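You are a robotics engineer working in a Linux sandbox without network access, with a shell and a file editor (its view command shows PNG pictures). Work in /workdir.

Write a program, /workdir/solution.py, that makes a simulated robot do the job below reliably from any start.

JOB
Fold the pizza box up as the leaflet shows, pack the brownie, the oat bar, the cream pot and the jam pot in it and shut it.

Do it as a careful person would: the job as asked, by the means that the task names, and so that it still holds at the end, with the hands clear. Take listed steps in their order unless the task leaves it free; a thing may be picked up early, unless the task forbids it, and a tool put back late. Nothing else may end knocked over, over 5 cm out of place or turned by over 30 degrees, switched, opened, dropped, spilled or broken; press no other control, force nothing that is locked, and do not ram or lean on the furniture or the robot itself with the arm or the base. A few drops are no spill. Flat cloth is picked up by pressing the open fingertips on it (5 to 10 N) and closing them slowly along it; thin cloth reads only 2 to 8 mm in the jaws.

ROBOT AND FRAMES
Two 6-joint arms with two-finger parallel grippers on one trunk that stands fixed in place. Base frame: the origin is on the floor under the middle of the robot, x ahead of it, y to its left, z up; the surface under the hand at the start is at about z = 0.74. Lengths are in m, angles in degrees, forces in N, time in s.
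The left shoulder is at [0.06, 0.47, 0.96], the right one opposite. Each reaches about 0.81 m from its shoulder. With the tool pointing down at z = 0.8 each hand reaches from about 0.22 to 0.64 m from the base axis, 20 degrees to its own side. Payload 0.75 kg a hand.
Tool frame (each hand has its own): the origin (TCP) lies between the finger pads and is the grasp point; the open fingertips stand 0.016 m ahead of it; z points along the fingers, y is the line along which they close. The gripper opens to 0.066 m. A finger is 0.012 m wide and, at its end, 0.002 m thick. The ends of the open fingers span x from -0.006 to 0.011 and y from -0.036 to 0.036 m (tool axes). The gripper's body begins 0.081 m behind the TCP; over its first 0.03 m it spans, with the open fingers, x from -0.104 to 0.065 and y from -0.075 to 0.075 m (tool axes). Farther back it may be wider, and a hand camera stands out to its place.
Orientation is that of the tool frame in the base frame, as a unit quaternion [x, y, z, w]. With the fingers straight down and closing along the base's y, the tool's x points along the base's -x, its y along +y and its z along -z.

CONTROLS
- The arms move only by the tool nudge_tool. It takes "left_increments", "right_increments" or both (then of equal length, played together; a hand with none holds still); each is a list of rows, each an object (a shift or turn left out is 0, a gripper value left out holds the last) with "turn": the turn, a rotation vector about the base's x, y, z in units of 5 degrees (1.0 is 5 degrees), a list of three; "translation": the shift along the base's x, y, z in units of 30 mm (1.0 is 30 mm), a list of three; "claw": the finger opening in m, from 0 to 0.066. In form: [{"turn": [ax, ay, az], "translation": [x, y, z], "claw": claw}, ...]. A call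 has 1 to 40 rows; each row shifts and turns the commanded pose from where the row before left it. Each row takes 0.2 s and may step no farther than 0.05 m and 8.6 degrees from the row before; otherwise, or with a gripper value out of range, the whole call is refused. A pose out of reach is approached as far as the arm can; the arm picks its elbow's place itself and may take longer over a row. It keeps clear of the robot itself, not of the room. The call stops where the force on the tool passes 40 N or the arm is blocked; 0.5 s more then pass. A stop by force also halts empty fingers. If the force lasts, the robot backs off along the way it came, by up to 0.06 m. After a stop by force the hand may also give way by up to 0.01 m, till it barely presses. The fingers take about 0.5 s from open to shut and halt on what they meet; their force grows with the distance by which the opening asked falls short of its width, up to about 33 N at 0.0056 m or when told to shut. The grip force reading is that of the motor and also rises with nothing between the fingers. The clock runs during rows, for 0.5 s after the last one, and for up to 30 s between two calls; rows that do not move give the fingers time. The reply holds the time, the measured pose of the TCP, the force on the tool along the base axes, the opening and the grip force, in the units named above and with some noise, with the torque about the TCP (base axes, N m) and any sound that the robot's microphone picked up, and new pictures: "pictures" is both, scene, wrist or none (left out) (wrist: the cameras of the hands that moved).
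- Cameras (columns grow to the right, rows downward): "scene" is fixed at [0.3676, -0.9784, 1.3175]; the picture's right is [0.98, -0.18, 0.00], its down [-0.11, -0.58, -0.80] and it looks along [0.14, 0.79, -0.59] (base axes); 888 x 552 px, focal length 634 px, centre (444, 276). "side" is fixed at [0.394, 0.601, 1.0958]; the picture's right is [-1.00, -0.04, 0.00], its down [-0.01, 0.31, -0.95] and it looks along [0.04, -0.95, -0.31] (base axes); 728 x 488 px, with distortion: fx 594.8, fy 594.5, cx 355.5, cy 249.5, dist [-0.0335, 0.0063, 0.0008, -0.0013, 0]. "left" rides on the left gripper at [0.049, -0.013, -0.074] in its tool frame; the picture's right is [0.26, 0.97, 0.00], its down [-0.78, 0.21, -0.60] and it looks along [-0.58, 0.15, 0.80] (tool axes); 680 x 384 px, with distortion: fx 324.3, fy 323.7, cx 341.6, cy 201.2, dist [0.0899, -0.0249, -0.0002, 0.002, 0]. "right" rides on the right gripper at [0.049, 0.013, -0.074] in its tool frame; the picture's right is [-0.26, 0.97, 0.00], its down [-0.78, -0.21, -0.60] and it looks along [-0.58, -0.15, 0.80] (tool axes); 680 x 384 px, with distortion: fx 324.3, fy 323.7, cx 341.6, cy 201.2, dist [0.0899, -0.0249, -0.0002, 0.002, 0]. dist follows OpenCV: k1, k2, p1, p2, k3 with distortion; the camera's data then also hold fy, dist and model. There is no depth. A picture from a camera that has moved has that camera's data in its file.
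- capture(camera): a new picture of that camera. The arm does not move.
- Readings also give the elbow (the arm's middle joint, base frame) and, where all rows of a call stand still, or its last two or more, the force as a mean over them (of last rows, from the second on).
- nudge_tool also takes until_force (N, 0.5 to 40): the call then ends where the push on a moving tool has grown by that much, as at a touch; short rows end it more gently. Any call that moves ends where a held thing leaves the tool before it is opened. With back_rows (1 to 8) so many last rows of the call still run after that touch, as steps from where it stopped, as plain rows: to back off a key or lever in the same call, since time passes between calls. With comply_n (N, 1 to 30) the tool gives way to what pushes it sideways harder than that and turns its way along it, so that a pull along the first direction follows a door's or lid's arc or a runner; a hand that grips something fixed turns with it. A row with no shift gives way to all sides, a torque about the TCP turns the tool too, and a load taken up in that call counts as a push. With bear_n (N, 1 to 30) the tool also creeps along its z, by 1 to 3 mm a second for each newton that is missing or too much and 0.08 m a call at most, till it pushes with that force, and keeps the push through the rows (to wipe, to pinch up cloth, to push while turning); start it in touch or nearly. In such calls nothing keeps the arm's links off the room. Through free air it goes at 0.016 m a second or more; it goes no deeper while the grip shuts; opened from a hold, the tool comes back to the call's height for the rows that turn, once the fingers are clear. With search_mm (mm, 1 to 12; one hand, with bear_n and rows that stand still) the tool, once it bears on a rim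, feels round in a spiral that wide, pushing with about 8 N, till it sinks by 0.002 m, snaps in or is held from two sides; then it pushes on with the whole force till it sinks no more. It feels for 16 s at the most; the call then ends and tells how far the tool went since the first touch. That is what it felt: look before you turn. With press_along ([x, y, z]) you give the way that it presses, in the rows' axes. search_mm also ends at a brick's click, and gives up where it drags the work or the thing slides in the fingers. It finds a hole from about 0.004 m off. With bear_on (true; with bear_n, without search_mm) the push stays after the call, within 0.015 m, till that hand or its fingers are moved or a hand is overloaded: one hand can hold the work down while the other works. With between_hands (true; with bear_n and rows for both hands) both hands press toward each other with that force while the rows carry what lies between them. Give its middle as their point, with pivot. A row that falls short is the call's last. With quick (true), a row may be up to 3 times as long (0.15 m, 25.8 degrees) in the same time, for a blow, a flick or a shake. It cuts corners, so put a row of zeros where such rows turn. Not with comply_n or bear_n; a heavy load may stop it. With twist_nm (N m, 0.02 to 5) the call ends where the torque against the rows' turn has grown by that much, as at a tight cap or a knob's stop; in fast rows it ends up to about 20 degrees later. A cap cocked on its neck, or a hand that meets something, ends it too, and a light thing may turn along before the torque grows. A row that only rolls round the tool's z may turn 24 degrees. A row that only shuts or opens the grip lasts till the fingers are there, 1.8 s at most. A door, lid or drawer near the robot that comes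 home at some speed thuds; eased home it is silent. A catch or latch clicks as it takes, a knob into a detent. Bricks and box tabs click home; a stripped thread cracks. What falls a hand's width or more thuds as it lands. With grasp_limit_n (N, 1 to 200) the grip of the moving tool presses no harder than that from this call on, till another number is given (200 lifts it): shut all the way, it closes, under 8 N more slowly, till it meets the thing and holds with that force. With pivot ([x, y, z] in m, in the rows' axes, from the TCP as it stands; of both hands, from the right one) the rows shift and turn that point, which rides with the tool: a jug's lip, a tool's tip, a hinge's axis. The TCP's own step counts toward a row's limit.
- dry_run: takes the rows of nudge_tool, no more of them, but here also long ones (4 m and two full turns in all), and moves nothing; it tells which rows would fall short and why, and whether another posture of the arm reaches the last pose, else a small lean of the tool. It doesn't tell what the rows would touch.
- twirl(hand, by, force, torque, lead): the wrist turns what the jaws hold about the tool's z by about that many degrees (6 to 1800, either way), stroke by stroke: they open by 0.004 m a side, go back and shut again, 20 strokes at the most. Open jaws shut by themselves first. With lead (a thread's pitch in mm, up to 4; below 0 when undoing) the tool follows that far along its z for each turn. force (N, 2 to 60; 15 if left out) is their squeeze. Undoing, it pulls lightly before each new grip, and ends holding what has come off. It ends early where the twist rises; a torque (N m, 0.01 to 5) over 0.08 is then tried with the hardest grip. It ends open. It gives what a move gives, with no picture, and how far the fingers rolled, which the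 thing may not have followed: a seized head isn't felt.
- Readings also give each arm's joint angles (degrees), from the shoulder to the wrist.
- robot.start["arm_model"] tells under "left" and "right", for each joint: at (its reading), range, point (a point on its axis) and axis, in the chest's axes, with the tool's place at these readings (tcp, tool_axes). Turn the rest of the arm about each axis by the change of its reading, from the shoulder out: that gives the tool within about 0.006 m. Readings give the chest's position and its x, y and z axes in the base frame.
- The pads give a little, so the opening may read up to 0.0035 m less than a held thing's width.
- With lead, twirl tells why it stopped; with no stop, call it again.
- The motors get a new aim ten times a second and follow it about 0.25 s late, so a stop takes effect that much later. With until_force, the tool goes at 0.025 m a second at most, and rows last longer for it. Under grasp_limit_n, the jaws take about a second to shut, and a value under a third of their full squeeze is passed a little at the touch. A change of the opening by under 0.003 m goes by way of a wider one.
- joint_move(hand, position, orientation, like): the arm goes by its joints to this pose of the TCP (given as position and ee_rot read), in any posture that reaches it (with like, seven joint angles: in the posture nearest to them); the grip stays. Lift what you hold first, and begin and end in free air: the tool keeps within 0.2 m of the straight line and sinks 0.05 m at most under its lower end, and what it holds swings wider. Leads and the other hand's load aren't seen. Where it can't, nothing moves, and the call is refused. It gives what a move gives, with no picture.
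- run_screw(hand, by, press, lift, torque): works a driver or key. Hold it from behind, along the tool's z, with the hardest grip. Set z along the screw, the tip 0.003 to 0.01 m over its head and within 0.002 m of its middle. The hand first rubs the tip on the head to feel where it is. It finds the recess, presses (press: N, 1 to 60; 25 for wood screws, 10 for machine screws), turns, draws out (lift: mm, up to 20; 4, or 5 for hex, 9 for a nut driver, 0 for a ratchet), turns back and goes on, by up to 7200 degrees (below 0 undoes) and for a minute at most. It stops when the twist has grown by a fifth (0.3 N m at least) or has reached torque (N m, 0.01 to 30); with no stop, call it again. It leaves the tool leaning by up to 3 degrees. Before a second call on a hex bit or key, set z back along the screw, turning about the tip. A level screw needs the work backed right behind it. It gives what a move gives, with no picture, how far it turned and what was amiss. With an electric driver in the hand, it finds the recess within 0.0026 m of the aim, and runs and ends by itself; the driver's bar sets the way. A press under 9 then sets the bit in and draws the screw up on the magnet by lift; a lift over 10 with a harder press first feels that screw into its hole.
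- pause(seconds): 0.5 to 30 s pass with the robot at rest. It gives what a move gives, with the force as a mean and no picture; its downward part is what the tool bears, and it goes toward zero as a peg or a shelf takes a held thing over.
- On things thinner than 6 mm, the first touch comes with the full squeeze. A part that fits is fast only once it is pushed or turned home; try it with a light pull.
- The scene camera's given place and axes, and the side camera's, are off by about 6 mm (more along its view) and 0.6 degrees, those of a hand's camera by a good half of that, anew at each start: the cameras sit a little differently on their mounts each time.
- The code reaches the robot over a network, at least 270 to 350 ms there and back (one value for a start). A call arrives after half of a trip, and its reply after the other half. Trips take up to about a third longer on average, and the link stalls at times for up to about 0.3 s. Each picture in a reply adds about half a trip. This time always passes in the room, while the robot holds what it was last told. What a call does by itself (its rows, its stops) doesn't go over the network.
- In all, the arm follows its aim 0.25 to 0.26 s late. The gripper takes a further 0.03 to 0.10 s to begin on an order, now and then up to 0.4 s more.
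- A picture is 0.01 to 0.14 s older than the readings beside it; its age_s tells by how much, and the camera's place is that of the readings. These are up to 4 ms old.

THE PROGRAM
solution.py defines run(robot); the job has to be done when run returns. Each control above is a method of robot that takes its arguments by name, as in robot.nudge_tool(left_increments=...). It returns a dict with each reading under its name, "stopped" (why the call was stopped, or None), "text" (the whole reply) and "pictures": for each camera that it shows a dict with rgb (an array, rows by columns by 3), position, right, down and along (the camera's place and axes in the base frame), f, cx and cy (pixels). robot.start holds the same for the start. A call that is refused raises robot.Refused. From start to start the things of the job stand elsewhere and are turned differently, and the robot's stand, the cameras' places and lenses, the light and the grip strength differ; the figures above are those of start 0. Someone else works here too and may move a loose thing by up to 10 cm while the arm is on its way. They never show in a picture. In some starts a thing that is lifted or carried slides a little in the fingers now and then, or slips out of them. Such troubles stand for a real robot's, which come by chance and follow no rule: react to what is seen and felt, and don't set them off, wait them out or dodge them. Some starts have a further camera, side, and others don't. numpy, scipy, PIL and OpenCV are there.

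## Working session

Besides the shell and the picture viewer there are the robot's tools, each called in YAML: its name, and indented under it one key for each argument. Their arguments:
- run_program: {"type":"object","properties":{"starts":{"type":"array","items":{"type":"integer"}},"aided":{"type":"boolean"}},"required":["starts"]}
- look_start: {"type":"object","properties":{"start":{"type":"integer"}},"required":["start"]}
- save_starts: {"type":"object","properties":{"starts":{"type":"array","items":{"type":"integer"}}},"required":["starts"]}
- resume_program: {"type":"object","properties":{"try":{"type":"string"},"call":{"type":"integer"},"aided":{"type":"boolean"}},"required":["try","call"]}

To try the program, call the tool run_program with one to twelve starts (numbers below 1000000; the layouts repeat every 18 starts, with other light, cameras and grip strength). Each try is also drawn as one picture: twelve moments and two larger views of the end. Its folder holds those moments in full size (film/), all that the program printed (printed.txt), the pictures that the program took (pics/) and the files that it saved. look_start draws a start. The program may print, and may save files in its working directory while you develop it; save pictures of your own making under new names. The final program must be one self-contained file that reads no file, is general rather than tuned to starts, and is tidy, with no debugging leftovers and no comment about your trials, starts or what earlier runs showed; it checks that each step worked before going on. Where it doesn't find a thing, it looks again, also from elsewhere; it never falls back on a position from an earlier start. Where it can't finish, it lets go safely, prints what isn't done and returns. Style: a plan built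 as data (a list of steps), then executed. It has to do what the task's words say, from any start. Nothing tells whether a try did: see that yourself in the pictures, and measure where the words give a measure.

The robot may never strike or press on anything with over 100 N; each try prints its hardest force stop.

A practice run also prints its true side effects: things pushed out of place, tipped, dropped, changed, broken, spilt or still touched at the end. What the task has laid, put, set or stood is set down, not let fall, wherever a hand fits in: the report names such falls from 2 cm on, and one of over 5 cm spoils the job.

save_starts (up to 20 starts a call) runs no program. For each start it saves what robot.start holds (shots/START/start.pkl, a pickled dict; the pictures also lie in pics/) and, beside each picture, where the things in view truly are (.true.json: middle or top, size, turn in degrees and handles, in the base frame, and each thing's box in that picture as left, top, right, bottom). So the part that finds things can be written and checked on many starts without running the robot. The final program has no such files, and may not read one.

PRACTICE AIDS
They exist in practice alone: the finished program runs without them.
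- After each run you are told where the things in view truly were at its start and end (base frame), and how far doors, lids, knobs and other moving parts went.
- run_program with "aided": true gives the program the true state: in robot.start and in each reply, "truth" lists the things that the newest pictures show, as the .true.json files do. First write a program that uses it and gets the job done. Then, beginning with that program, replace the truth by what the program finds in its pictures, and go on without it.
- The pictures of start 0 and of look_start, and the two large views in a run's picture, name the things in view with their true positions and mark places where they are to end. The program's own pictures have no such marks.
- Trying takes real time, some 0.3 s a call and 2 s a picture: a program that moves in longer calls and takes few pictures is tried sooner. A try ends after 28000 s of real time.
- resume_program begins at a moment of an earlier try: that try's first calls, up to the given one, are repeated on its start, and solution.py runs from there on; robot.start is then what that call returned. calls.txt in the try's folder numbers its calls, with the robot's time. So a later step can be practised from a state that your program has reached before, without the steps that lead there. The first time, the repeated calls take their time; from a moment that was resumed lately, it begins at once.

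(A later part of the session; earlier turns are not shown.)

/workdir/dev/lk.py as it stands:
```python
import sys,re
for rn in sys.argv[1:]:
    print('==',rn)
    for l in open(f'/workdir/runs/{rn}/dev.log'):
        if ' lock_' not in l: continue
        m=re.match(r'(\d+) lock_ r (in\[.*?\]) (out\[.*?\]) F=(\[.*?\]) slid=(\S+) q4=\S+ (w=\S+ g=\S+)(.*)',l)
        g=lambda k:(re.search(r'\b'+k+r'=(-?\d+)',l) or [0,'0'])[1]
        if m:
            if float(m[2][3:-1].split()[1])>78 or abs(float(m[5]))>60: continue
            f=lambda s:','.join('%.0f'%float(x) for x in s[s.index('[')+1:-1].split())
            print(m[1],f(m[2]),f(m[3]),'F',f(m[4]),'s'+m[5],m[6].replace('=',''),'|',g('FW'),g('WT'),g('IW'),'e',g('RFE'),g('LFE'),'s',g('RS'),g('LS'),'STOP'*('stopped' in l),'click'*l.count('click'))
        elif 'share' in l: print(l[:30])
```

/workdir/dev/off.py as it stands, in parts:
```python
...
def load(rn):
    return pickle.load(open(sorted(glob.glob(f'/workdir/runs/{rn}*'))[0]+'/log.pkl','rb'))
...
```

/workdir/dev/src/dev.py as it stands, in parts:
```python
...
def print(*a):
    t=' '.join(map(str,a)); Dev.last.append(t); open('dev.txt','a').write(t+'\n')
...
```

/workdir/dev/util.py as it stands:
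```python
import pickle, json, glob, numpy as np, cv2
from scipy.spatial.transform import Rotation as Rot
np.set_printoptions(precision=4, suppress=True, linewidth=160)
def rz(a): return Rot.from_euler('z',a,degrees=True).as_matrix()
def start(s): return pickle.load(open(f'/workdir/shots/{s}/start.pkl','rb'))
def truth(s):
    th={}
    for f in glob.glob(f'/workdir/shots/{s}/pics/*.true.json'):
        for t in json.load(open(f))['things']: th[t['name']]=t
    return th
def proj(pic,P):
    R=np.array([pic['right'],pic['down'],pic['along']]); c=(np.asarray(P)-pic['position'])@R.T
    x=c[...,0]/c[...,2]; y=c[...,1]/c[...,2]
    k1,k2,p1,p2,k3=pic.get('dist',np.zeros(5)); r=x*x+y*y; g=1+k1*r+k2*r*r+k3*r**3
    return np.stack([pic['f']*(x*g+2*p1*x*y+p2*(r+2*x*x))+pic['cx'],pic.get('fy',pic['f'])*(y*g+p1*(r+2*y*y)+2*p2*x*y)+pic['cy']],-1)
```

```bash
cd /workdir/dev; ls ../runs | tail -14; python lk.py 080_start0 080_start10 080_start12 | cut -c1-110
```

```text
079_start6
079_start9
080_start0
080_start10
080_start11
080_start12
080_start13
080_start15
080_start16
080_start17
080_start2
080_start5
080_start7
080_start8
== 080_start0
395 -9,31 20,25 F -1,-1,4 s-0 w30.0 g0 | 54 59 1 e 83 77 s 79 75  
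396 5,28 7,27 F -1,-1,7 s-0 w1.9 g33 | 54 59 1 e 83 77 s 78 75  
397 -4,28 -2,28 F 7,4,5 s-3 w2.2 g33 | 54 59 1 e 89 77 s 92 75  
398 -14,25 16,25 F -5,-4,-4 s-3 w30.0 g0 | 54 59 1 e 85 77 s 87 75  
405 -8,31 21,23 F 2,1,4 s1 w30.0 g0 | 54 59 1 e 85 77 s 87 75  
406 5,26 7,25 F -2,-1,3 s-0 w1.9 g33 | 54 59 1 e 85 77 s 87 75  
407 -3,27 -1,27 F 7,2,0 s-0 w2.2 g32 | 53 59 1 e 85 88 s 87 92  
408 -15,28 15,27 F -8,-4,1 s0 w30.0 g0 | 53 59 1 e 85 84 s 87 86  
418 19,78 69,106 F 0,-2,2 s1 w57.7 g0 | 53 59 1 e 85 84 s 87 86  
419 4,66 54,95 F 4,-4,1 s1 w57.7 g0 | 50 82 2 e 84 84 s 87 86  
420 -11,58 41,84 F 5,-6,-2 s1 w57.7 g0 | 62 90 3 e 86 85 s 86 85  
421 -18,62 37,80 F -5,6,2 s-0 w57.7 g0 | 66 84 3 e 86 86 s 86 85  
422 -29,54 29,59 F -7,4,3 s-0 w57.7 g0 | 75 88 6 e 90 94 s 86 86  
423 -36,44 21,36 F -6,5,4 s-0 w57.7 g0 | 82 95 6 e 96 98 s 90 90  
424 -37,42 19,30 F -7,4,4 s-1 w57.7 g0 | 84 96 6 e 97 98 s 91 91  
425 -39,39 3,30 F 10,-7,2 s-2 w43.3 g1 | 85 95 12 e 97 95 s 91 91  
426 -40,35 1,28 F 7,-4,3 s-3 w42.2 g3 | 85 93 19 e 95 92 s 92 91  
427 -40,28 -0,24 F 8,-4,2 s-4 w39.6 g1 | 86 92 31 e 93 89 s 92 91  
428 -39,23 -1,21 F -3,4,1 s-5 w38.5 g0 | 88 98 32 e 90 90 s 91 91 STOP 
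429 -35,23 0,21 F 4,-6,-2 s-3 w35.9 g2 | 88 98 33 e 90 90 s 91 91  
430 -33,21 -2,20 F -4,4,0 s-4 w31.4 g3 | 88 98 41 e 90 90 s 91 91 STOP 
431 -30,20 1,20 F 6,-5,1 s-2 w31.1 g2 | 88 98 42 e 90 90 s 91 91  
432 -28,9 3,9 F 0,0,6 s0 w31.4 g3 | 88 98 50 e 90 90 s 91 91  
433 -25,6 0,5 F -7,7,6 s-2 w24.8 g4 | 88 97 60 e 90 90 s 91 91  
434 -20,6 0,4 F -8,6,5 s-2 w20.4 g7 | 88 85 79 e 90 90 s 91 91  
435 -17,6 1,4 F -8,7,6 s-1 w17.8 g15 | 88 79 88 e 90 90 s 91 91  
436 -13,5 -1,4 F -7,5,6 s-3 w12.6 g10 | 89 71 104 e 90 90 s 91 90  
437 -14,4 -2,4 F 8,-6,-3 s-3 w12.6 g10 | 89 70 104 e 90 90 s 91 90  
438 -9,6 -1,6 F -5,4,2 s-2 w8.1 g24 | 90 72 108 e 90 90 s 91 90  
439 -10,4 -1,4 F 4,-3,16 s-3 w8.1 g25 | 90 74 106 e 90 90 s 91 90  
440 -9,3 -1,3 F 1,-2,20 s-3 w8.1 g24 | 90 80 100 e 90 90 s 91 90  clickclick
441 -10,3 -2,3 F -4,5,2 s-3 w8.1 g24 | 90 80 100 e 90 90 s 91 90  
442 -16,4 5,3 F 1,-1,-0 s-3 w20.4 g0 | 89 81 98 e 90 90 s 91 90  
443 -26,74 40,73 F -3,2,-1 s-3 w65.9 g0 | 89 81 98 e 90 90 s 91 90  
  share 444 lock_ 0.00 FW=89 I
== 080_start10
362 -9,30 20,25 F -1,-1,3 s7 w29.9 g0 | 51 60 1 e 80 79 s 81 80  
363 5,27 7,26 F -3,-2,9 s7 w2.0 g31 | 51 60 1 e 79 79 s 79 80  
364 -5,27 -2,28 F 6,4,4 s3 w2.3 g30 | 50 60 1 e 88 78 s 92 80  
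365 -14,26 16,25 F -5,-4,-4 s5 w29.9 g0 | 50 60 1 e 84 78 s 87 80  
372 -10,28 19,23 F 2,2,3 s-7 w29.9 g0 | 50 60 1 e 84 78 s 87 80  
373 2,24 4,24 F -2,-1,6 s-7 w2.0 g31 | 50 60 1 e 84 78 s 87 79  
374 -5,25 -3,25 F 9,4,-1 s-10 w2.0 g31 | 49 60 1 e 84 88 s 87 92  
375 -14,29 16,28 F -9,-4,1 s-7 w29.9 g0 | 49 60 1 e 84 84 s 87 86  
383 22,77 72,106 F -1,2,1 s1 w58.0 g0 | 49 60 1 e 84 84 s 87 86  
384 6,67 56,96 F 4,-6,-1 s1 w57.7 g0 | 46 82 2 e 84 83 s 87 86  
385 -11,61 40,88 F 5,-8,-3 s1 w57.7 g0 | 59 89 3 e 85 84 s 86 85  
386 -18,60 36,79 F -5,5,1 s-1 w57.7 g0 | 65 86 3 e 86 85 s 86 84  
387 -28,54 30,60 F -6,6,2 s-1 w57.7 g0 | 73 88 5 e 89 92 s 86 85  
388 -36,45 21,38 F -6,5,5 s-1 w57.7 g0 | 82 93 6 e 98 101 s 89 89  
389 -38,42 19,30 F -7,5,5 s-1 w58.0 g0 | 84 96 6 e 100 103 s 91 91  
390 -39,39 3,30 F 10,-6,3 s-0 w43.2 g0 | 84 95 12 e 95 89 s 91 90  
391 -41,37 2,30 F 8,-4,5 s-1 w42.9 g2 | 84 94 16 e 93 89 s 91 90  
392 -39,28 -0,24 F 7,-5,2 s-2 w39.1 g1 | 86 92 31 e 89 89 s 91 90  
393 -40,23 -2,20 F -3,2,1 s-3 w38.6 g0 | 88 97 31 e 90 89 s 91 90 STOP 
394 -34,23 2,21 F 4,-5,1 s1 w35.7 g1 | 88 98 33 e 90 90 s 91 90  
395 -30,19 0,19 F 5,-4,1 s-1 w30.7 g1 | 88 98 43 e 90 90 s 91 90  
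396 -28,10 3,10 F -5,4,7 s2 w30.7 g2 | 88 98 51 e 90 90 s 91 90  
397 -24,4 0,3 F -4,3,5 s1 w24.6 g5 | 88 97 61 e 90 90 s 91 90  
398 -20,4 -0,3 F -5,4,6 s-0 w20.0 g5 | 88 83 81 e 90 90 s 90 90  
399 -17,4 0,3 F -9,7,6 s1 w17.7 g16 | 88 79 88 e 90 90 s 90 90  
400 -12,4 1,3 F -5,3,4 s1 w13.3 g13 | 89 71 102 e 90 90 s 90 90  
401 -14,4 -1,4 F 7,-7,-4 s-1 w12.8 g12 | 89 71 103 e 90 90 s 90 90  
402 -8,5 -0,5 F -5,5,0 s1 w8.4 g19 | 90 77 103 e 90 90 s 90 90  
403 -10,3 -1,3 F 3,-2,16 s-1 w8.4 g20 | 90 78 103 e 90 90 s 90 90  
404 -10,3 -1,3 F 6,-7,24 s-1 w8.4 g19 | 90 78 103 e 90 90 s 90 90  
405 -10,3 -2,3 F -3,2,1 s-2 w8.4 g20 | 90 78 103 e 90 90 s 90 90  
406 -16,3 5,3 F -3,1,2 s-2 w20.3 g0 | 89 81 98 e 90 90 s 90 90  clickclick
407 -26,74 40,73 F -2,2,-4 s-2 w65.8 g0 | 89 81 98 e 90 90 s 90 90  
  share 408 lock_ 0.00 FW=89 I
== 080_start12
396 -8,29 21,24 F -1,-2,4 s-4 w29.8 g0 | 53 58 1 e 81 78 s 80 78  
397 5,26 6,26 F -1,2,3 s-3 w1.8 g33 | 53 58 1 e 81 78 s 79 78  
398 -4,28 -2,28 F 5,4,3 s-6 w2.0 g33 | 52 58 1 e 88 78 s 92 78  
399 -15,27 15,26 F -5,-4,-4 s-5 w29.9 g0 | 52 58 1 e 84 78 s 87 78  
406 -4,31 25,24 F 1,1,2 s4 w29.9 g0 | 52 58 1 e 84 78 s 87 78  
407 9,27 11,27 F 2,2,9 s8 w1.9 g33 | 52 58 1 e 84 77 s 86 77  
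408 -3,28 -1,28 F 7,5,1 s3 w2.2 g33 | 51 58 1 e 84 88 s 86 92  
409 -16,27 14,27 F -7,-4,2 s3 w29.9 g0 | 51 58 1 e 84 83 s 86 85  
417 21,77 71,106 F 2,-1,2 s3 w57.8 g0 | 51 58 1 e 84 83 s 86 85  
418 4,63 54,92 F 3,-5,2 s3 w57.8 g0 | 48 86 3 e 83 82 s 86 85  
419 -11,61 40,87 F 6,-5,-3 s2 w57.8 g0 | 61 86 3 e 85 84 s 85 83  
420 -20,62 35,80 F -5,5,1 s-1 w57.8 g0 | 66 84 3 e 86 85 s 85 83  
421 -27,54 30,60 F -5,5,4 s-1 w57.8 g0 | 70 89 5 e 89 91 s 85 85  
422 -36,45 22,37 F -7,4,5 s-1 w58.0 g0 | 79 96 6 e 98 100 s 90 90  
423 -37,43 20,31 F -5,3,6 s-2 w57.8 g0 | 80 96 7 e 99 100 s 91 91  
424 -40,41 2,32 F 9,-7,3 s-3 w42.7 g0 | 82 94 12 e 98 96 s 91 91  
425 -41,37 1,30 F 5,-3,8 s-3 w42.0 g1 | 83 91 20 e 98 96 s 92 92  
426 -38,32 2,28 F 2,1,8 s-1 w39.4 g1 | 84 85 34 e 96 89 s 92 89  
427 -40,23 -1,19 F 0,-0,6 s-1 w39.4 g1 | 87 91 38 e 89 89 s 90 90  
428 -39,17 -3,15 F 4,-3,-0 s-2 w35.8 g2 | 88 97 39 e 90 90 s 90 90  
429 -30,16 0,16 F 4,-3,-4 s0 w29.8 g4 | 88 98 47 e 90 90 s 90 90  
430 -28,12 3,12 F 1,-3,6 s3 w31.2 g2 | 88 98 49 e 90 90 s 90 90  
431 -22,4 -0,4 F -2,2,6 s1 w21.7 g24 | 88 89 72 e 90 90 s 90 90  
432 -20,4 0,2 F -7,6,4 s1 w20.6 g10 | 88 86 78 e 90 90 s 90 90  
433 -16,4 1,2 F -7,5,4 s2 w17.4 g15 | 88 78 89 e 90 90 s 90 90  
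434 -13,3 0,2 F -7,5,5 s1 w13.0 g10 | 89 71 103 e 90 90 s 90 90  
435 -14,4 -1,4 F 6,-6,-4 s-0 w12.8 g10 | 89 71 104 e 90 90 s 90 90  
436 -7,7 1,7 F -6,5,1 s3 w8.5 g17 | 90 72 108 e 90 90 s 90 90  
437 -10,3 -1,2 F 4,-4,10 s0 w8.5 g17 | 90 73 108 e 90 90 s 90 90  
438 -10,2 -1,2 F 7,-6,18 s0 w8.5 g16 | 90 77 104 e 90 90 s 90 90  
439 -10,3 -1,3 F -6,6,-1 s0 w8.5 g16 | 90 77 104 e 90 90 s 90 90  
440 -15,3 6,3 F -2,1,1 s1 w20.5 g0 | 89 81 98 e 90 90 s 90 90  clickclick
441 -24,76 42,76 F -2,1,-4 s1 w66.0 g0 | 89 81 98 e 90 90 s 90 90  
  share 442 lock_ 0.00 FW=89 I
```

```bash
cd /workdir/dev; for s in 10 11 0; do echo == $s; grep -E "press|MARK.*tuck|share|TROUBLE|END" ../runs/080_start$s/dev.log | grep -v " r p=\| l p=" | cut -c1-250; done; for s in 12 13; do echo == $s;  grep -E "spot|TROUBLE" ../runs/080_start$s/dev.log | cut -c1-170; done
```

```text
== 10
  share 408 lock_ 0.00 FW=89 IW=98 LBE=88 LFE=90 LS=90 RBE=86 RFE=90 RS=90 WT=81 box=[ 419. -299.  742.] 169.0 tilt=0
  share 812 tuck_ 1.00 BW=86 FW=89 IW=84 LBE=89 LFE=90 LW=90 LS=90 lid=86 LF=90 RBE=89 RFE=90 RW=97 RS=90 WT=95 box=[ 403. -203.  741.] -173.0 tilt=0
MARK 812 tuck_ t=1657
  see 821 press  WT=90/95 IW=89/84 lid=72/94 box=[ 410. -204.  187.] e=[5.6 0.5] t=1681
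  see 830 press  WT=90/95 IW=89/84 lid=72/94 box=[ 410. -203.  187.] e=[5.7 0.5] t=1703
  see 838 press  WT=90/95 IW=89/84 lid=72/94 box=[ 410. -204.  187.] e=[5.7 0.5] t=1724
TROUBLE 838 press the lid does not stay shut
END BW=87 FW=89 IW=84 LBE=89 LFE=90 LW=90 LS=90 lid=94 LF=86 RBE=89 RFE=90 RW=96 RS=90 WT=95 box=[ 404. -204.  741.] -173.0 tilt=0
== 11
  share 453 lock_ 0.00 FW=89 IW=98 LBE=86 LFE=90 LS=90 RBE=86 RFE=90 RS=89 WT=81 box=[ 399. -280.  742.] 171.0 tilt=0
  share 853 tuck_ 0.98 BW=87 FW=89 IW=84 LBE=89 LFE=90 LW=91 LS=90 lid=87 LF=89 RBE=89 RFE=90 RW=95 RS=90 WT=95 box=[ 403. -200.  741.] -173.0 tilt=0
MARK 853 tuck_ t=1701
  see 866 press  WT=90/95 IW=89/84 lid=70/95 box=[ 405. -202.  187.] e=[ 1.8 -1.4] t=1732
  see 878 press  WT=90/95 IW=89/84 lid=72/95 box=[ 405. -202.  187.] e=[ 1.7 -1.1] t=1758
  see 888 press  WT=90/95 IW=89/84 lid=72/95 box=[ 405. -202.  187.] e=[ 1.7 -1.1] t=1781
TROUBLE 888 press the lid does not stay shut
END BW=87 FW=89 IW=84 LBE=89 LFE=90 LW=91 LS=90 lid=95 LF=85 RBE=89 RFE=90 RW=95 RS=90 WT=95 box=[ 403. -201.  741.] -173.0 tilt=0
== 0
  share 444 lock_ 0.00 FW=89 IW=98 LBE=88 LFE=90 LW=1 LS=90 RBE=84 RFE=90 RS=91 WT=81 box=[ 432. -280.  742.] 169.0 tilt=0
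  share 836 tuck_ 1.00 BW=86 FW=89 IW=84 LBE=89 LFE=90 LW=91 LS=90 lid=87 LF=89 RBE=89 RFE=90 RW=98 RS=90 WT=95 box=[ 409. -202.  741.] -174.0 tilt=0
MARK 836 tuck_ t=1662
  see 847 press  WT=90/95 IW=89/84 lid=92/94 box=[ 413. -206.  186.] e=[ 3.7 -4. ] t=1690
MARK 848 press t=1694
END BW=87 FW=89 IW=84 LBE=89 LFE=90 LW=91 LS=90 lid=94 LF=86 RBE=89 RFE=90 RW=97 RS=90 WT=95 box=[ 409. -202.  741.] -174.0 tilt=0
== 12
  spot 632 pack brownie l brownie 220 0.01 None 
  spot 632 pack brownie l oat bar 220 0.00 None 
  spot 632 pack brownie l jam pot 220 1.41 [450. 238. 746.] e=[0. 1.] eyaw=-12 z=755 tilt=0 inbox=[ -88. -441.]
  spot 632 pack brownie l cream pot 220 0.62 [422. 153. 746.] e=[-1.  2.] eyaw=-12 z=755 tilt=0 inbox=[ -52. -359.]
  spot 634 pack brownie l brownie 220 0.01 None 
  spot 634 pack brownie l oat bar 220 0.00 None 
  spot 637 pack brownie r brownie 220 0.25 None 
  spot 637 pack brownie r oat bar 220 0.00 None 
  spot 639 pack brownie r brownie 220 0.00 None 
  spot 639 pack brownie r oat bar 220 0.00 None 
  spot 642 pack brownie l brownie 220 0.00 None 
  spot 642 pack brownie l oat bar 220 0.00 None 
  spot 644 pack brownie l brownie 220 0.02 None 
  spot 644 pack brownie l oat bar 220 0.00 None 
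  spot 646 pack brownie l brownie 220 0.00 None 
  spot 646 pack brownie l oat bar 220 0.00 None 
TROUBLE 646 pack brownie the brownie is not to be seen
== 13
  spot 597 pack brownie l brownie 220 0.04 None 
  spot 597 pack brownie l oat bar 220 0.00 None 
  spot 597 pack brownie l jam pot 220 1.31 [489. 298. 745.] e=[ 2. -3.] eyaw=-7 z=755 tilt=0 inbox=[-137. -494.]
  spot 597 pack brownie l cream pot 220 0.63 [453. 216. 745.] e=[ 1. -3.] eyaw=-7 z=755 tilt=0 inbox=[ -92. -417.]
  spot 599 pack brownie l brownie 220 0.03 None 
  spot 599 pack brownie l oat bar 220 0.07 None 
  spot 602 pack brownie r brownie 220 0.07 None 
  spot 602 pack brownie r oat bar 220 0.00 None 
  spot 604 pack brownie r brownie 220 0.03 None 
  spot 604 pack brownie r oat bar 220 0.00 None 
  spot 607 pack brownie l brownie 220 0.06 None 
  spot 607 pack brownie l oat bar 220 0.00 None 
  spot 609 pack brownie l brownie 220 0.04 None 
  spot 609 pack brownie l oat bar 220 0.00 None 
  spot 611 pack brownie l brownie 220 0.02 None 
  spot 611 pack brownie l oat bar 220 0.01 None 
TROUBLE 611 pack brownie the brownie is not to be seen
```

```bash
cd /workdir/dev; python v.py 80_12 3 560 632:l 634:l 637:r 642:l 644:l 646:l; cp a.png b.png; python v.py 80_10 2 680 821:r 838:r; cat t18.py
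```

```text
# overlay of the state AFTER a look: t18.py run:n ...
from off import *
ims=[]
for a in sys.argv[1:]:
    rn,n=a.split(':'); n=int(n); log=load(rn); job=cell(log); E=entries(log); st=pickle.load(open(glob.glob(f'/workdir/runs/{rn}*')[0]+'/states.pkl','rb'))
    for k in (n-1,n):
        if not E[k][1].get('pictures'): continue
        p=pic(job,E[k]); S=job.sight; S.x,S.P=st[n]['x'].copy(),st[n]['P']; S.x[S.index['shake']]=0
        if p.camera=='scene':
            c=p.project(S.eye(p).inv()(S.box([0,0,0]))); x0,y0=int(np.clip(c[0]-170,0,548)*2.5),int(np.clip(c[1]-100,0,360)*2.5); ims.append(draw(S,p,scale=2.5)[y0:y0+480,x0:x0+850])
        else: ims.append(draw(S,p,scale=1.25))
show(ims)
```

View /workdir/dev/b.png

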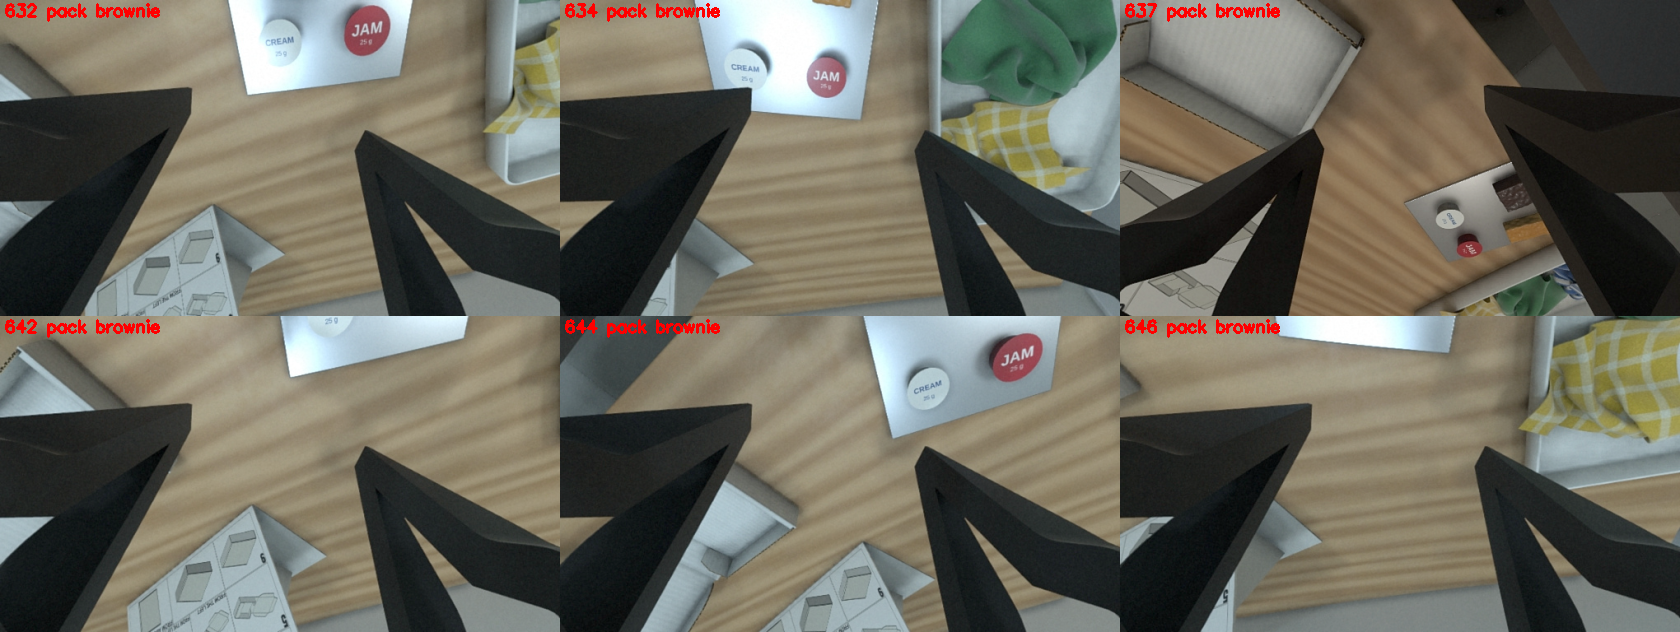

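View /workdir/dev/a.png

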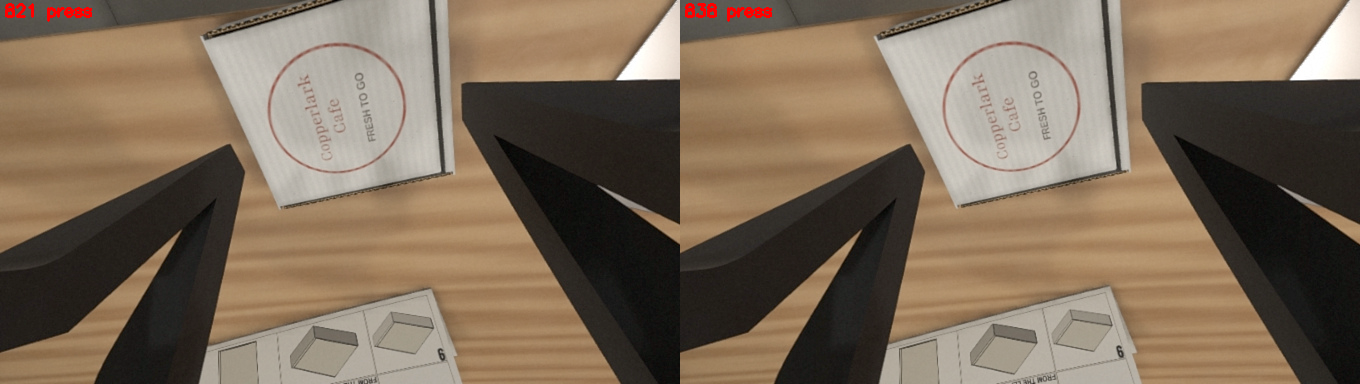

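```bash
cd /workdir/dev; for s in 8 17 5 16 11 13; do python lk.py 080_start$s | awk 'NR==1||NR>9' | head -32 | cut -c1-100; done
```

```text
== 080_start8
373 21,76 71,104 F 0,1,3 s7 w58.1 g0 | 50 62 1 e 84 83 s 86 85  
375 20,74 70,103 F -0,-1,0 s7 w57.8 g0 | 50 63 1 e 84 83 s 86 85  
376 9,67 58,96 F 1,-0,4 s7 w57.8 g0 | 48 80 2 e 84 83 s 86 85  
377 -12,58 40,83 F 4,-4,-0 s7 w57.8 g0 | 62 91 3 e 85 85 s 85 84  
378 -17,60 38,79 F -3,7,2 s5 w57.8 g0 | 65 88 3 e 86 85 s 85 84  
379 -28,55 29,60 F -4,5,2 s5 w57.8 g0 | 74 88 4 e 93 96 s 85 84  
380 -37,44 21,37 F -6,3,4 s4 w58.1 g0 | 83 95 6 e 100 104 s 90 90  
381 -37,42 20,30 F -6,3,5 s4 w58.3 g1 | 84 96 6 e 101 104 s 91 92  
382 -39,40 3,32 F 8,-6,4 s4 w43.0 g0 | 85 95 9 e 89 104 s 90 92  
383 -40,39 1,33 F 6,0,12 s3 w42.2 g1 | 85 93 13 e 89 103 s 90 92  
384 -39,37 3,31 F -5,10,20 s4 w42.7 g2 | 85 90 19 e 89 102 s 89 92  
385 -38,35 3,29 F 5,-0,19 s4 w41.5 g0 | 85 86 28 e 89 100 s 89 92  
386 -38,31 1,27 F 9,-4,11 s4 w39.8 g1 | 86 82 40 e 89 98 s 89 92  
387 -39,21 -4,19 F 2,-1,6 s-0 w35.0 g1 | 88 97 37 e 90 90 s 90 90  
388 -34,14 -4,14 F 0,-2,4 s-1 w30.7 g0 | 88 98 49 e 90 90 s 90 90  
389 -31,3 0,3 F -8,6,15 s4 w31.7 g2 | 88 98 50 e 90 90 s 90 90  
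390 -22,3 3,2 F -4,2,8 s7 w24.7 g2 | 88 97 61 e 90 90 s 90 90  
391 -19,4 4,2 F -7,5,6 s9 w23.8 g19 | 88 96 62 e 90 90 s 90 90  
392 -18,4 6,2 F -7,6,8 s10 w23.5 g19 | 88 94 64 e 90 90 s 90 90  
393 -15,4 8,2 F -7,6,5 s12 w23.0 g18 | 88 93 66 e 90 90 s 90 90  
394 -17,4 6,4 F 7,-6,-2 s10 w23.0 g18 | 88 92 67 e 90 90 s 90 90  
395 -16,4 7,4 F -5,3,1 s11 w23.0 g18 | 88 92 68 e 90 90 s 90 90  
396 -15,3 8,3 F 1,-1,18 s12 w23.0 g18 | 88 92 68 e 90 90 s 90 90  
397 -15,3 8,3 F 3,-2,24 s12 w23.0 g18 | 88 92 68 e 90 90 s 90 90  
398 -15,3 8,3 F 0,0,4 s12 w23.0 g18 | 88 92 68 e 90 90 s 90 90  
399 -15,3 8,3 F -3,3,4 s12 w23.0 g14 | 88 92 68 e 90 90 s 90 90  
400 -25,73 41,72 F 3,-3,-4 s15 w66.0 g0 | 52 68 39 e 84 84 s 86 85  
  share 401 lock_ 1.00 FW=52 I
407 3,60 59,76 F 1,-1,3 s7 w58.1 g0 | 52 68 39 e 84 84 s 86 85  
408 0,56 56,73 F 1,-0,4 s7 w58.1 g0 | 52 68 39 e 84 84 s 86 85  
409 -28,53 30,59 F -6,5,2 s-1 w58.1 g0 | 52 68 39 e 84 83 s 86 85  
== 080_start17
413 17,77 68,106 F -5,6,2 s1 w58.1 g0 | 51 61 1 e 85 84 s 87 86  
414 20,77 71,106 F 2,-3,-1 s1 w58.1 g0 | 51 61 1 e 85 84 s 87 86  
415 4,66 54,95 F 6,-4,-1 s1 w57.7 g0 | 50 81 2 e 84 84 s 87 86  
416 -13,60 39,86 F 6,-6,-3 s1 w57.7 g0 | 61 88 3 e 86 85 s 86 85  
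417 -18,61 37,80 F -5,5,2 s-1 w57.7 g0 | 64 85 3 e 86 86 s 86 85  
418 -28,54 29,60 F -5,4,4 s-1 w57.7 g0 | 72 90 4 e 87 91 s 86 85  
419 -35,44 23,37 F -6,3,3 s-1 w58.1 g0 | 78 96 6 e 93 97 s 90 90  
420 -37,42 20,30 F -6,3,6 s-1 w58.1 g0 | 80 96 7 e 94 97 s 90 90  
421 -39,40 3,31 F 10,-5,4 s-3 w42.9 g0 | 81 94 13 e 93 96 s 90 91  
422 -41,36 0,29 F 6,-0,5 s-3 w42.1 g0 | 83 91 20 e 93 96 s 91 92  
423 -41,27 -2,23 F 4,-3,-0 s-24 w39.4 g0 | 56 67 13 e 86 85 s 87 86  
424 -36,22 -0,20 F 5,-4,-0 s-26 w35.5 g0 | 53 67 13 e 85 84 s 87 86  
425 -32,12 -1,12 F 6,-5,-3 s-26 w30.4 g0 | 53 67 13 e 85 84 s 87 86  
426 -28,10 3,10 F -1,0,3 s-26 w30.4 g0 | 53 67 13 e 85 84 s 87 86  
427 -24,6 0,6 F -6,4,2 s-26 w24.6 g0 | 49 65 13 e 85 84 s 87 86  
428 -20,6 0,4 F -2,1,2 s-22 w19.9 g2 | 51 56 12 e 84 84 s 87 85 STOP 
429 -20,6 0,4 F 5,-6,2 s-22 w19.9 g2 | 52 56 12 e 84 84 s 87 85  
430 -15,8 0,7 F -3,3,0 s-15 w14.8 g1 | 61 44 10 e 85 84 s 86 84 STOP 
431 -15,6 0,5 F 2,-2,5 s-15 w15.2 g2 | 60 44 10 e 85 84 s 86 84  
432 -12,6 -0,6 F -2,2,0 s-11 w11.7 g2 | 67 35 10 e 86 85 s 85 83 STOP 
433 -12,6 -0,6 F -5,5,2 s-11 w11.7 g2 | 67 35 10 e 86 85 s 85 83  
434 -13,8 -1,7 F 8,-6,-3 s-12 w12.1 g2 | 69 36 10 e 86 86 s 85 83  
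435 -7,9 -1,9 F -2,1,1 s-6 w6.2 g2 | 78 24 6 e 88 87 s 85 83  
436 -10,5 -3,5 F 1,0,6 s-9 w7.0 g4 | 78 24 7 e 88 87 s 85 83  
437 -13,1 -6,1 F 2,-2,13 s-11 w6.6 g4 | 78 24 7 e 88 87 s 85 83  
438 -12,2 -6,2 F -3,3,-2 s-10 w6.6 g4 | 78 24 7 e 88 87 s 85 83  
439 -18,2 2,2 F -2,2,-0 s-13 w19.9 g1 | 64 41 10 e 86 85 s 85 83  
  share 441 lock_ 0.00 FW=53 I
== 080_start5
427 7,67 57,97 F 2,-1,5 s2 w57.7 g0 | 48 79 2 e 83 83 s 86 86  
428 -11,59 40,86 F 6,-6,-3 s1 w57.7 g0 | 61 88 3 e 85 85 s 85 85  
429 -19,61 35,79 F -6,6,2 s-0 w57.7 g0 | 67 84 3 e 86 86 s 85 84  
430 -28,53 30,58 F -7,6,3 s-0 w58.0 g0 | 73 89 6 e 92 92 s 85 85  
431 -35,44 22,36 F -6,5,2 s-0 w58.0 g0 | 80 94 6 e 99 99 s 90 90  
432 -37,42 19,30 F -7,5,4 s-0 w58.0 g0 | 83 95 6 e 102 102 s 91 91  
433 -39,39 3,30 F 6,-4,1 s1 w43.1 g0 | 85 96 8 e 102 102 s 92 92  
434 -41,36 1,29 F 8,-5,3 s0 w43.1 g4 | 88 94 12 e 100 89 s 92 90  
435 -40,33 1,29 F 5,-2,8 s1 w40.9 g5 | 88 92 19 e 98 89 s 92 89  
436 -38,30 2,26 F -2,6,11 s1 w39.8 g2 | 88 92 24 e 96 89 s 92 89  
437 -40,24 -1,21 F -5,4,3 s-1 w38.6 g1 | 90 98 26 e 90 90 s 90 90 STOP 
438 -34,22 1,20 F 6,-7,0 s2 w35.3 g1 | 91 98 30 e 90 90 s 90 90  
439 -28,18 -0,18 F 5,-6,-1 s1 w28.0 g5 | 90 98 44 e 90 90 s 90 90  
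440 -30,7 4,7 F -2,3,5 s5 w34.2 g3 | 90 97 45 e 90 90 s 90 90  
441 -34,3 5,2 F 5,-4,-0 s5 w39.2 g1 | 86 90 39 e 89 89 s 90 90 STOP 
442 -28,7 4,6 F -6,6,1 s4 w32.5 g28 | 83 61 76 e 89 89 s 90 90  
443 -26,8 6,6 F -6,4,1 s6 w32.2 g27 | 83 59 79 e 89 89 s 90 90  
444 -22,8 9,6 F -8,5,0 s8 w31.1 g30 | 83 52 88 e 89 89 s 90 90  
445 -20,8 10,6 F -4,4,2 s10 w30.8 g29 | 84 49 90 e 89 89 s 90 90  
446 -22,9 9,9 F 5,-4,-5 s8 w30.5 g28 | 84 47 92 e 89 89 s 90 90  
447 -20,11 10,11 F -5,5,-0 s10 w30.2 g27 | 84 46 94 e 89 89 s 90 90  
448 -24,3 6,2 F 2,-3,4 s5 w30.0 g26 | 84 45 95 e 89 89 s 90 90  
449 -24,2 5,2 F 4,-5,15 s5 w29.4 g31 | 84 43 98 e 89 89 s 90 90  
450 -24,3 6,2 F -3,3,-2 s5 w29.4 g31 | 84 42 98 e 89 89 s 90 90  
451 -23,3 6,3 F -4,3,-3 s6 w29.4 g30 | 84 41 100 e 89 89 s 90 90  
  share 453 lock_ 1.00 FW=53 I
459 -2,60 53,79 F 0,-1,4 s3 w58.0 g0 | 53 52 58 e 84 84 s 86 86  
460 -2,57 53,76 F 3,-2,4 s3 w58.0 g0 | 53 52 58 e 84 84 s 86 86  
461 -21,53 34,71 F 6,-7,-3 s2 w58.0 g0 | 53 56 58 e 84 84 s 86 86  
462 -28,57 30,62 F -8,6,1 s2 w58.0 g0 | 53 56 58 e 84 84 s 86 86  
463 -34,45 23,38 F -6,6,2 s-4 w58.0 g0 | 44 60 57 e 82 82 s 86 86  
== 080_start16
414 21,77 71,106 F -6,6,1 s4 w58.1 g0 | 51 58 1 e 84 84 s 86 86  
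415 5,64 55,93 F 3,-4,3 s4 w57.7 g0 | 47 84 2 e 84 83 s 86 86  
416 -11,59 41,84 F 5,-4,-3 s4 w57.7 g0 | 62 88 3 e 85 85 s 85 85  
417 -18,62 37,81 F -5,6,0 s3 w57.7 g0 | 65 85 3 e 86 86 s 85 85  
418 -28,55 29,60 F -6,5,3 s3 w57.7 g0 | 72 89 4 e 90 92 s 85 85  
419 -35,45 23,37 F -8,6,4 s3 w58.1 g0 | 79 96 6 e 96 96 s 90 90  
420 -36,43 21,31 F -7,3,7 s3 w58.1 g0 | 80 96 8 e 97 96 s 90 90  
421 -39,40 3,32 F 8,-3,4 s0 w43.0 g0 | 81 94 13 e 98 97 s 91 91  
422 -41,37 0,30 F 7,-4,7 s-1 w42.3 g1 | 83 92 17 e 99 97 s 92 92  
423 -41,36 0,30 F 2,1,13 s-1 w42.3 g1 | 83 92 19 e 99 89 s 92 91  
424 -40,31 0,27 F 4,-1,10 s-1 w40.3 g2 | 84 84 36 e 97 89 s 92 89  
425 -36,20 -0,19 F 4,-2,3 s0 w35.3 g0 | 87 90 45 e 89 89 s 90 89  
426 -31,12 -2,12 F 5,-6,2 s-1 w29.0 g2 | 88 98 52 e 90 90 s 90 90  
427 -32,3 -1,3 F 1,-1,2 s-0 w30.4 g6 | 88 97 52 e 90 90 s 90 90  
428 -22,5 3,4 F -3,2,0 s4 w25.2 g2 | 88 90 68 e 90 90 s 90 90 STOP 
429 -28,4 2,3 F 6,-4,-2 s4 w30.4 g26 | 85 64 79 e 89 89 s 89 90  
430 -26,7 4,5 F -6,5,2 s5 w30.4 g24 | 85 62 81 e 89 89 s 89 90  
431 -24,6 6,4 F -6,6,1 s7 w30.1 g23 | 85 60 84 e 89 89 s 89 90  
432 -21,5 9,3 F -8,6,1 s10 w29.7 g23 | 85 58 86 e 89 89 s 89 90  
433 -22,7 6,6 F 9,-6,-4 s8 w28.7 g26 | 85 54 91 e 89 89 s 89 90  
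434 -20,8 8,8 F -6,4,-0 s9 w28.3 g25 | 85 52 93 e 89 89 s 89 90  
435 -22,3 6,2 F 5,-5,10 s8 w28.3 g25 | 85 50 95 e 89 89 s 89 90  
436 -23,2 5,2 F -1,-1,13 s7 w28.0 g24 | 85 49 97 e 89 89 s 89 90  
437 -23,3 5,2 F 1,0,-1 s6 w28.0 g23 | 85 48 98 e 89 89 s 89 90  
438 -22,3 6,2 F -1,0,-1 s7 w28.0 g23 | 86 48 98 e 89 89 s 89 90  
439 -25,77 41,77 F -1,1,-5 s8 w65.8 g0 | 52 54 57 e 84 84 s 86 86  
  share 440 lock_ 1.00 FW=52 I
446 3,68 56,90 F 3,-1,3 s3 w57.7 g0 | 52 54 57 e 84 84 s 86 86  
447 -0,62 53,83 F 2,-2,4 s3 w57.7 g0 | 52 54 57 e 84 84 s 86 86  
448 -22,55 33,72 F 7,-6,-4 s3 w57.7 g0 | 52 54 57 e 84 84 s 86 86  
449 -27,56 31,62 F -8,6,0 s3 w57.7 g0 | 52 54 57 e 84 84 s 86 86  
== 080_start11
426 21,78 71,106 F -2,2,3 s-1 w57.9 g0 | 52 56 1 e 84 85 s 85 87  
427 5,66 55,94 F 3,-3,1 s-1 w57.9 g0 | 49 83 2 e 83 84 s 85 86  
428 -9,60 41,88 F 5,-6,-4 s-1 w57.9 g0 | 60 90 3 e 84 85 s 84 86  
429 -18,63 36,82 F -4,5,2 s-5 w57.9 g0 | 64 84 3 e 85 86 s 84 85  
430 -29,55 29,60 F -5,4,5 s-6 w57.9 g0 | 72 88 5 e 92 90 s 85 85  
431 -34,45 23,37 F -5,4,6 s-6 w57.9 g0 | 77 97 6 e 96 92 s 90 90  
432 -34,44 22,33 F -3,2,8 s-6 w57.6 g0 | 78 96 9 e 97 92 s 90 90  
433 -41,41 0,32 F 9,-6,6 s-10 w42.5 g0 | 81 93 15 e 99 95 s 92 91  
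434 -43,37 -2,30 F 3,-2,11 s-11 w42.0 g2 | 83 90 23 e 98 95 s 92 91  
435 -39,29 1,25 F 3,-2,3 s-4 w39.6 g2 | 85 86 38 e 89 89 s 90 90  
436 -35,20 -1,18 F 4,-4,2 s-6 w34.1 g2 | 88 94 43 e 89 89 s 90 90  
437 -33,13 -2,13 F 5,-4,-0 s-6 w30.8 g1 | 88 97 49 e 90 90 s 90 90  
438 -30,7 1,8 F -0,-1,4 s-2 w30.8 g2 | 88 97 51 e 90 90 s 90 90  
439 -22,6 2,5 F -9,6,8 s-1 w24.6 g7 | 88 98 60 e 90 90 s 90 90  
440 -17,6 2,5 F 4,-3,1 s-1 w19.8 g2 | 88 82 83 e 90 90 s 90 90 STOP 
441 -17,6 2,5 F 3,-2,1 s-1 w19.4 g2 | 88 81 85 e 90 90 s 90 90 STOP 
442 -19,6 1,5 F 3,-2,2 s-2 w19.4 g2 | 88 81 85 e 90 90 s 90 90  
443 -15,6 2,5 F -1,1,2 s-1 w16.3 g10 | 89 76 94 e 90 90 s 90 90  
444 -18,6 7,4 F 2,-2,-0 s-3 w25.3 g0 | 90 70 107 e 90 90 s 89 90 STOP 
445 -11,6 0,5 F -3,4,1 s-3 w11.4 g1 | 90 70 107 e 90 90 s 89 90  
446 -13,6 -2,6 F 6,-5,0 s-6 w11.2 g1 | 90 70 107 e 90 90 s 89 90  
447 -8,9 1,9 F -4,5,-0 s-2 w8.6 g16 | 90 72 108 e 90 90 s 89 90  
448 -10,3 -2,3 F 3,-3,11 s-5 w8.6 g16 | 90 73 108 e 90 90 s 89 90  
449 -11,3 -2,3 F 5,-3,18 s-5 w8.6 g16 | 90 73 107 e 90 90 s 89 90  
450 -11,4 -2,3 F -4,3,-1 s-5 w8.6 g16 | 90 73 107 e 90 90 s 89 90  
451 -15,4 4,4 F -2,1,-1 s-5 w19.6 g0 | 89 81 98 e 90 90 s 89 90  clickclick
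452 -26,77 40,77 F 1,-1,-5 s-5 w65.8 g0 | 89 81 98 e 90 90 s 89 90  
  share 453 lock_ 0.00 FW=89 I
== 080_start13
395 21,78 71,106 F -5,6,2 s5 w57.8 g0 | 51 62 1 e 85 84 s 87 86  
396 4,65 54,94 F 5,-5,-1 s5 w57.8 g0 | 49 84 3 e 84 83 s 87 85  
397 -11,58 41,84 F 5,-6,-2 s5 w57.8 g0 | 62 91 3 e 86 85 s 86 84  
398 -17,62 38,80 F -5,6,2 s4 w57.8 g0 | 66 85 3 e 86 86 s 86 84  
399 -29,54 29,60 F -6,4,4 s4 w57.8 g0 | 76 88 5 e 91 96 s 86 85  
400 -36,44 22,36 F -6,4,4 s4 w58.1 g0 | 83 94 6 e 98 102 s 90 90  
401 -37,42 19,30 F -6,3,4 s4 w57.8 g0 | 85 95 6 e 100 104 s 91 91  
402 -40,39 2,30 F 9,-5,4 s3 w43.2 g1 | 85 95 11 e 99 89 s 92 90  
403 -41,37 1,30 F 7,-2,6 s2 w42.1 g3 | 86 94 15 e 98 89 s 92 90  
404 -38,33 2,29 F 4,-1,8 s2 w40.2 g3 | 86 91 26 e 96 89 s 92 89  
405 -38,29 2,25 F 0,3,12 s2 w39.7 g2 | 86 90 33 e 94 89 s 92 90  
406 -40,20 -2,17 F -4,4,0 s0 w38.9 g1 | 88 98 34 e 90 90 s 90 90 STOP 
407 -34,21 0,18 F 1,-3,-2 s2 w34.6 g3 | 88 97 38 e 90 90 s 90 90  
408 -33,21 1,20 F -5,3,2 s2 w34.0 g2 | 88 98 38 e 90 90 s 90 90 STOP 
409 -29,18 1,18 F 5,-4,-0 s3 w30.2 g3 | 88 98 45 e 90 90 s 90 90  
410 -30,6 2,6 F -1,1,3 s3 w32.1 g2 | 88 97 50 e 90 90 s 90 90  
411 -23,5 2,4 F -1,2,2 s4 w25.4 g3 | 88 91 66 e 90 90 s 90 90 STOP 
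412 -25,4 -1,3 F 6,-4,-1 s2 w24.6 g2 | 88 89 69 e 90 90 s 90 90  
413 -20,6 2,5 F -5,3,3 s4 w21.3 g10 | 88 87 76 e 90 90 s 90 90  
414 -16,6 2,5 F -6,4,2 s4 w17.8 g13 | 88 79 88 e 90 90 s 90 90  
415 -11,6 2,5 F -6,6,2 s4 w12.7 g10 | 89 71 104 e 90 90 s 90 90  
416 -14,7 -2,7 F 7,-6,-4 s1 w12.7 g10 | 89 70 104 e 90 90 s 90 90  
417 -8,9 0,9 F -5,4,1 s3 w8.4 g16 | 90 72 108 e 90 90 s 90 90  
418 -10,4 -2,4 F -2,2,9 s0 w8.4 g17 | 90 74 106 e 90 90 s 90 90  
419 -11,3 -2,3 F 2,-1,17 s0 w8.4 g16 | 90 79 101 e 90 90 s 90 90  
420 -10,5 -1,5 F -5,4,1 s1 w8.4 g16 | 90 79 101 e 90 90 s 90 90  
421 -14,5 5,5 F 1,-0,-0 s2 w19.4 g0 | 89 82 97 e 90 90 s 90 89  clickclick
  share 423 lock_ 0.00 FW=89 I
```

```bash
cd /workdir/dev; cat > t24.py <<'E'
import sys,pickle,glob,numpy as np
rn=sys.argv[1]; log=pickle.load(open(f'/workdir/runs/{rn}/log.pkl','rb')); ent={e[3]:e for e in log}
for n in range(int(sys.argv[2]),int(sys.argv[3])+1):
    tag,rep,(c,kw,_),_=ent[n]
    rows=kw.get('right_increments') or kw.get('left_increments') or []
    print(n,c,'t=%.1f'%rep['clock'],len(rows),'claw',sorted({round(r['claw']*1000,1) for r in rows}),{k:v for k,v in kw.items() if 'incr' not in k and k!='pictures'},'w',rep.get('right_gripper_width'),'g',rep.get('right_finger_force'),rep['stopped'])
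    if len(sys.argv)>4: print('   ',rep['text'][-600:].replace('\n',' | '))
E
python t24.py 080_start5 437 443; python t24.py 080_start11 439 447;  python t24.py 080_start16 426 430; python t24.py 080_start11 444 444 1; python t24.py 080_start13 406 413
```

```text
437 nudge_tool t=919.5 5 claw [35.4] {} w 0.0386 g 0.9 stopped in row 4 (right hand): the held thing left the tool; the commanded pose is now the measured one
438 nudge_tool t=921.4 4 claw [35.4] {} w 0.0353 g 0.8 None
439 nudge_tool t=923.8 4 claw [30.5] {} w 0.028 g 4.6 None
440 nudge_tool t=927.0 7 claw [31.0] {} w 0.0342 g 2.7 None
441 nudge_tool t=928.5 4 claw [24.0] {} w 0.0392 g 0.9 stopped in row 2 (right hand): the held thing left the tool; the commanded pose is now the measured one
442 nudge_tool t=930.4 4 claw [24.0] {} w 0.0325 g 27.7 None
443 nudge_tool t=932.0 3 claw [19.0] {} w 0.0322 g 26.8 None
439 nudge_tool t=871.3 4 claw [24.0] {} w 0.0246 g 6.6 None
440 nudge_tool t=873.2 3 claw [19.0] {} w 0.0198 g 1.6 stopped in row 3 (right hand): the held thing left the tool; the commanded pose is now the measured one
441 nudge_tool t=874.4 3 claw [19.0] {} w 0.0194 g 2.0 stopped in row 2 (right hand): the held thing left the tool; the commanded pose is now the measured one
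442 nudge_tool t=876.0 3 claw [19.0] {} w 0.0194 g 1.8 None
443 nudge_tool t=877.6 3 claw [15.0] {} w 0.0163 g 9.5 None
444 nudge_tool t=879.1 3 claw [11.0] {} w 0.0253 g 0.0 stopped in row 3 (right hand): the held thing left the tool; the commanded pose is now the measured one
445 nudge_tool t=880.7 3 claw [11.0] {} w 0.0114 g 0.6 None
446 nudge_tool t=882.7 5 claw [11.0] {} w 0.0112 g 0.7 None
447 nudge_tool t=884.3 3 claw [6.0] {} w 0.0086 g 15.8 None
426 nudge_tool t=864.2 4 claw [30.5] {} w 0.029 g 2.2 None
427 nudge_tool t=867.0 5 claw [31.0] {} w 0.0304 g 5.8 None
428 nudge_tool t=868.9 4 claw [24.0] {} w 0.0252 g 2.4 stopped in row 4 (right hand): the held thing left the tool; the commanded pose is now the measured one
429 nudge_tool t=870.5 3 claw [24.0] {} w 0.0304 g 25.8 None
430 nudge_tool t=872.2 3 claw [19.0] {} w 0.0304 g 23.8 None
444 nudge_tool t=879.1 3 claw [11.0] {} w 0.0253 g 0.0 stopped in row 3 (right hand): the held thing left the tool; the commanded pose is now the measured one
    082, 0.996, -0.04, -0.003] | right_wrist_force: [2.6, 1.1, -0.4] | right_mean force: [-5.72, -5.41, 1.66] | right_torque: [-0.07, 0.13, 0.0] | right_gripper_width: 0.0253 | right_finger_force: 0.0 | right_joint angles: [39.0, 39.7, 0.0, 90.0, -3.8, 53.8, 50.7] | right_elbow: [0.2449, -0.3201, 1.1532] | right joints allow a turn about the tool's z of: [120.0, -220.0] | chest position: [-0.0001, -0.0003, 0.9601] | chest axes: [[1.0, 0.0, 0.0], [0.0, 1.0, 0.0], [0.0, 0.0, 1.0]] | stops so far: 1, the hardest at 40 N | stopped in row 3 (right hand): the held thing left the tool; the commanded pose is now the measured one
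406 nudge_tool t=850.8 4 claw [35.4] {} w 0.0389 g 1.2 stopped in row 4 (right hand): the held thing left the tool; the commanded pose is now the measured one
407 nudge_tool t=853.2 4 claw [35.4] {} w 0.0346 g 2.9 None
408 nudge_tool t=854.8 3 claw [30.5] {} w 0.034 g 2.1 stopped in row 3 (right hand): the held thing left the tool; the commanded pose is now the measured one
409 nudge_tool t=857.3 3 claw [30.5] {} w 0.0302 g 2.7 None
410 nudge_tool t=860.3 7 claw [31.0] {} w 0.0321 g 1.7 None
411 nudge_tool t=862.6 4 claw [24.0] {} w 0.0254 g 3.2 stopped in row 4 (right hand): the held thing left the tool; the commanded pose is now the measured one
412 nudge_tool t=864.8 3 claw [24.0] {} w 0.0246 g 2.0 None
413 nudge_tool t=866.9 3 claw [19.0] {} w 0.0213 g 10.3 None
```

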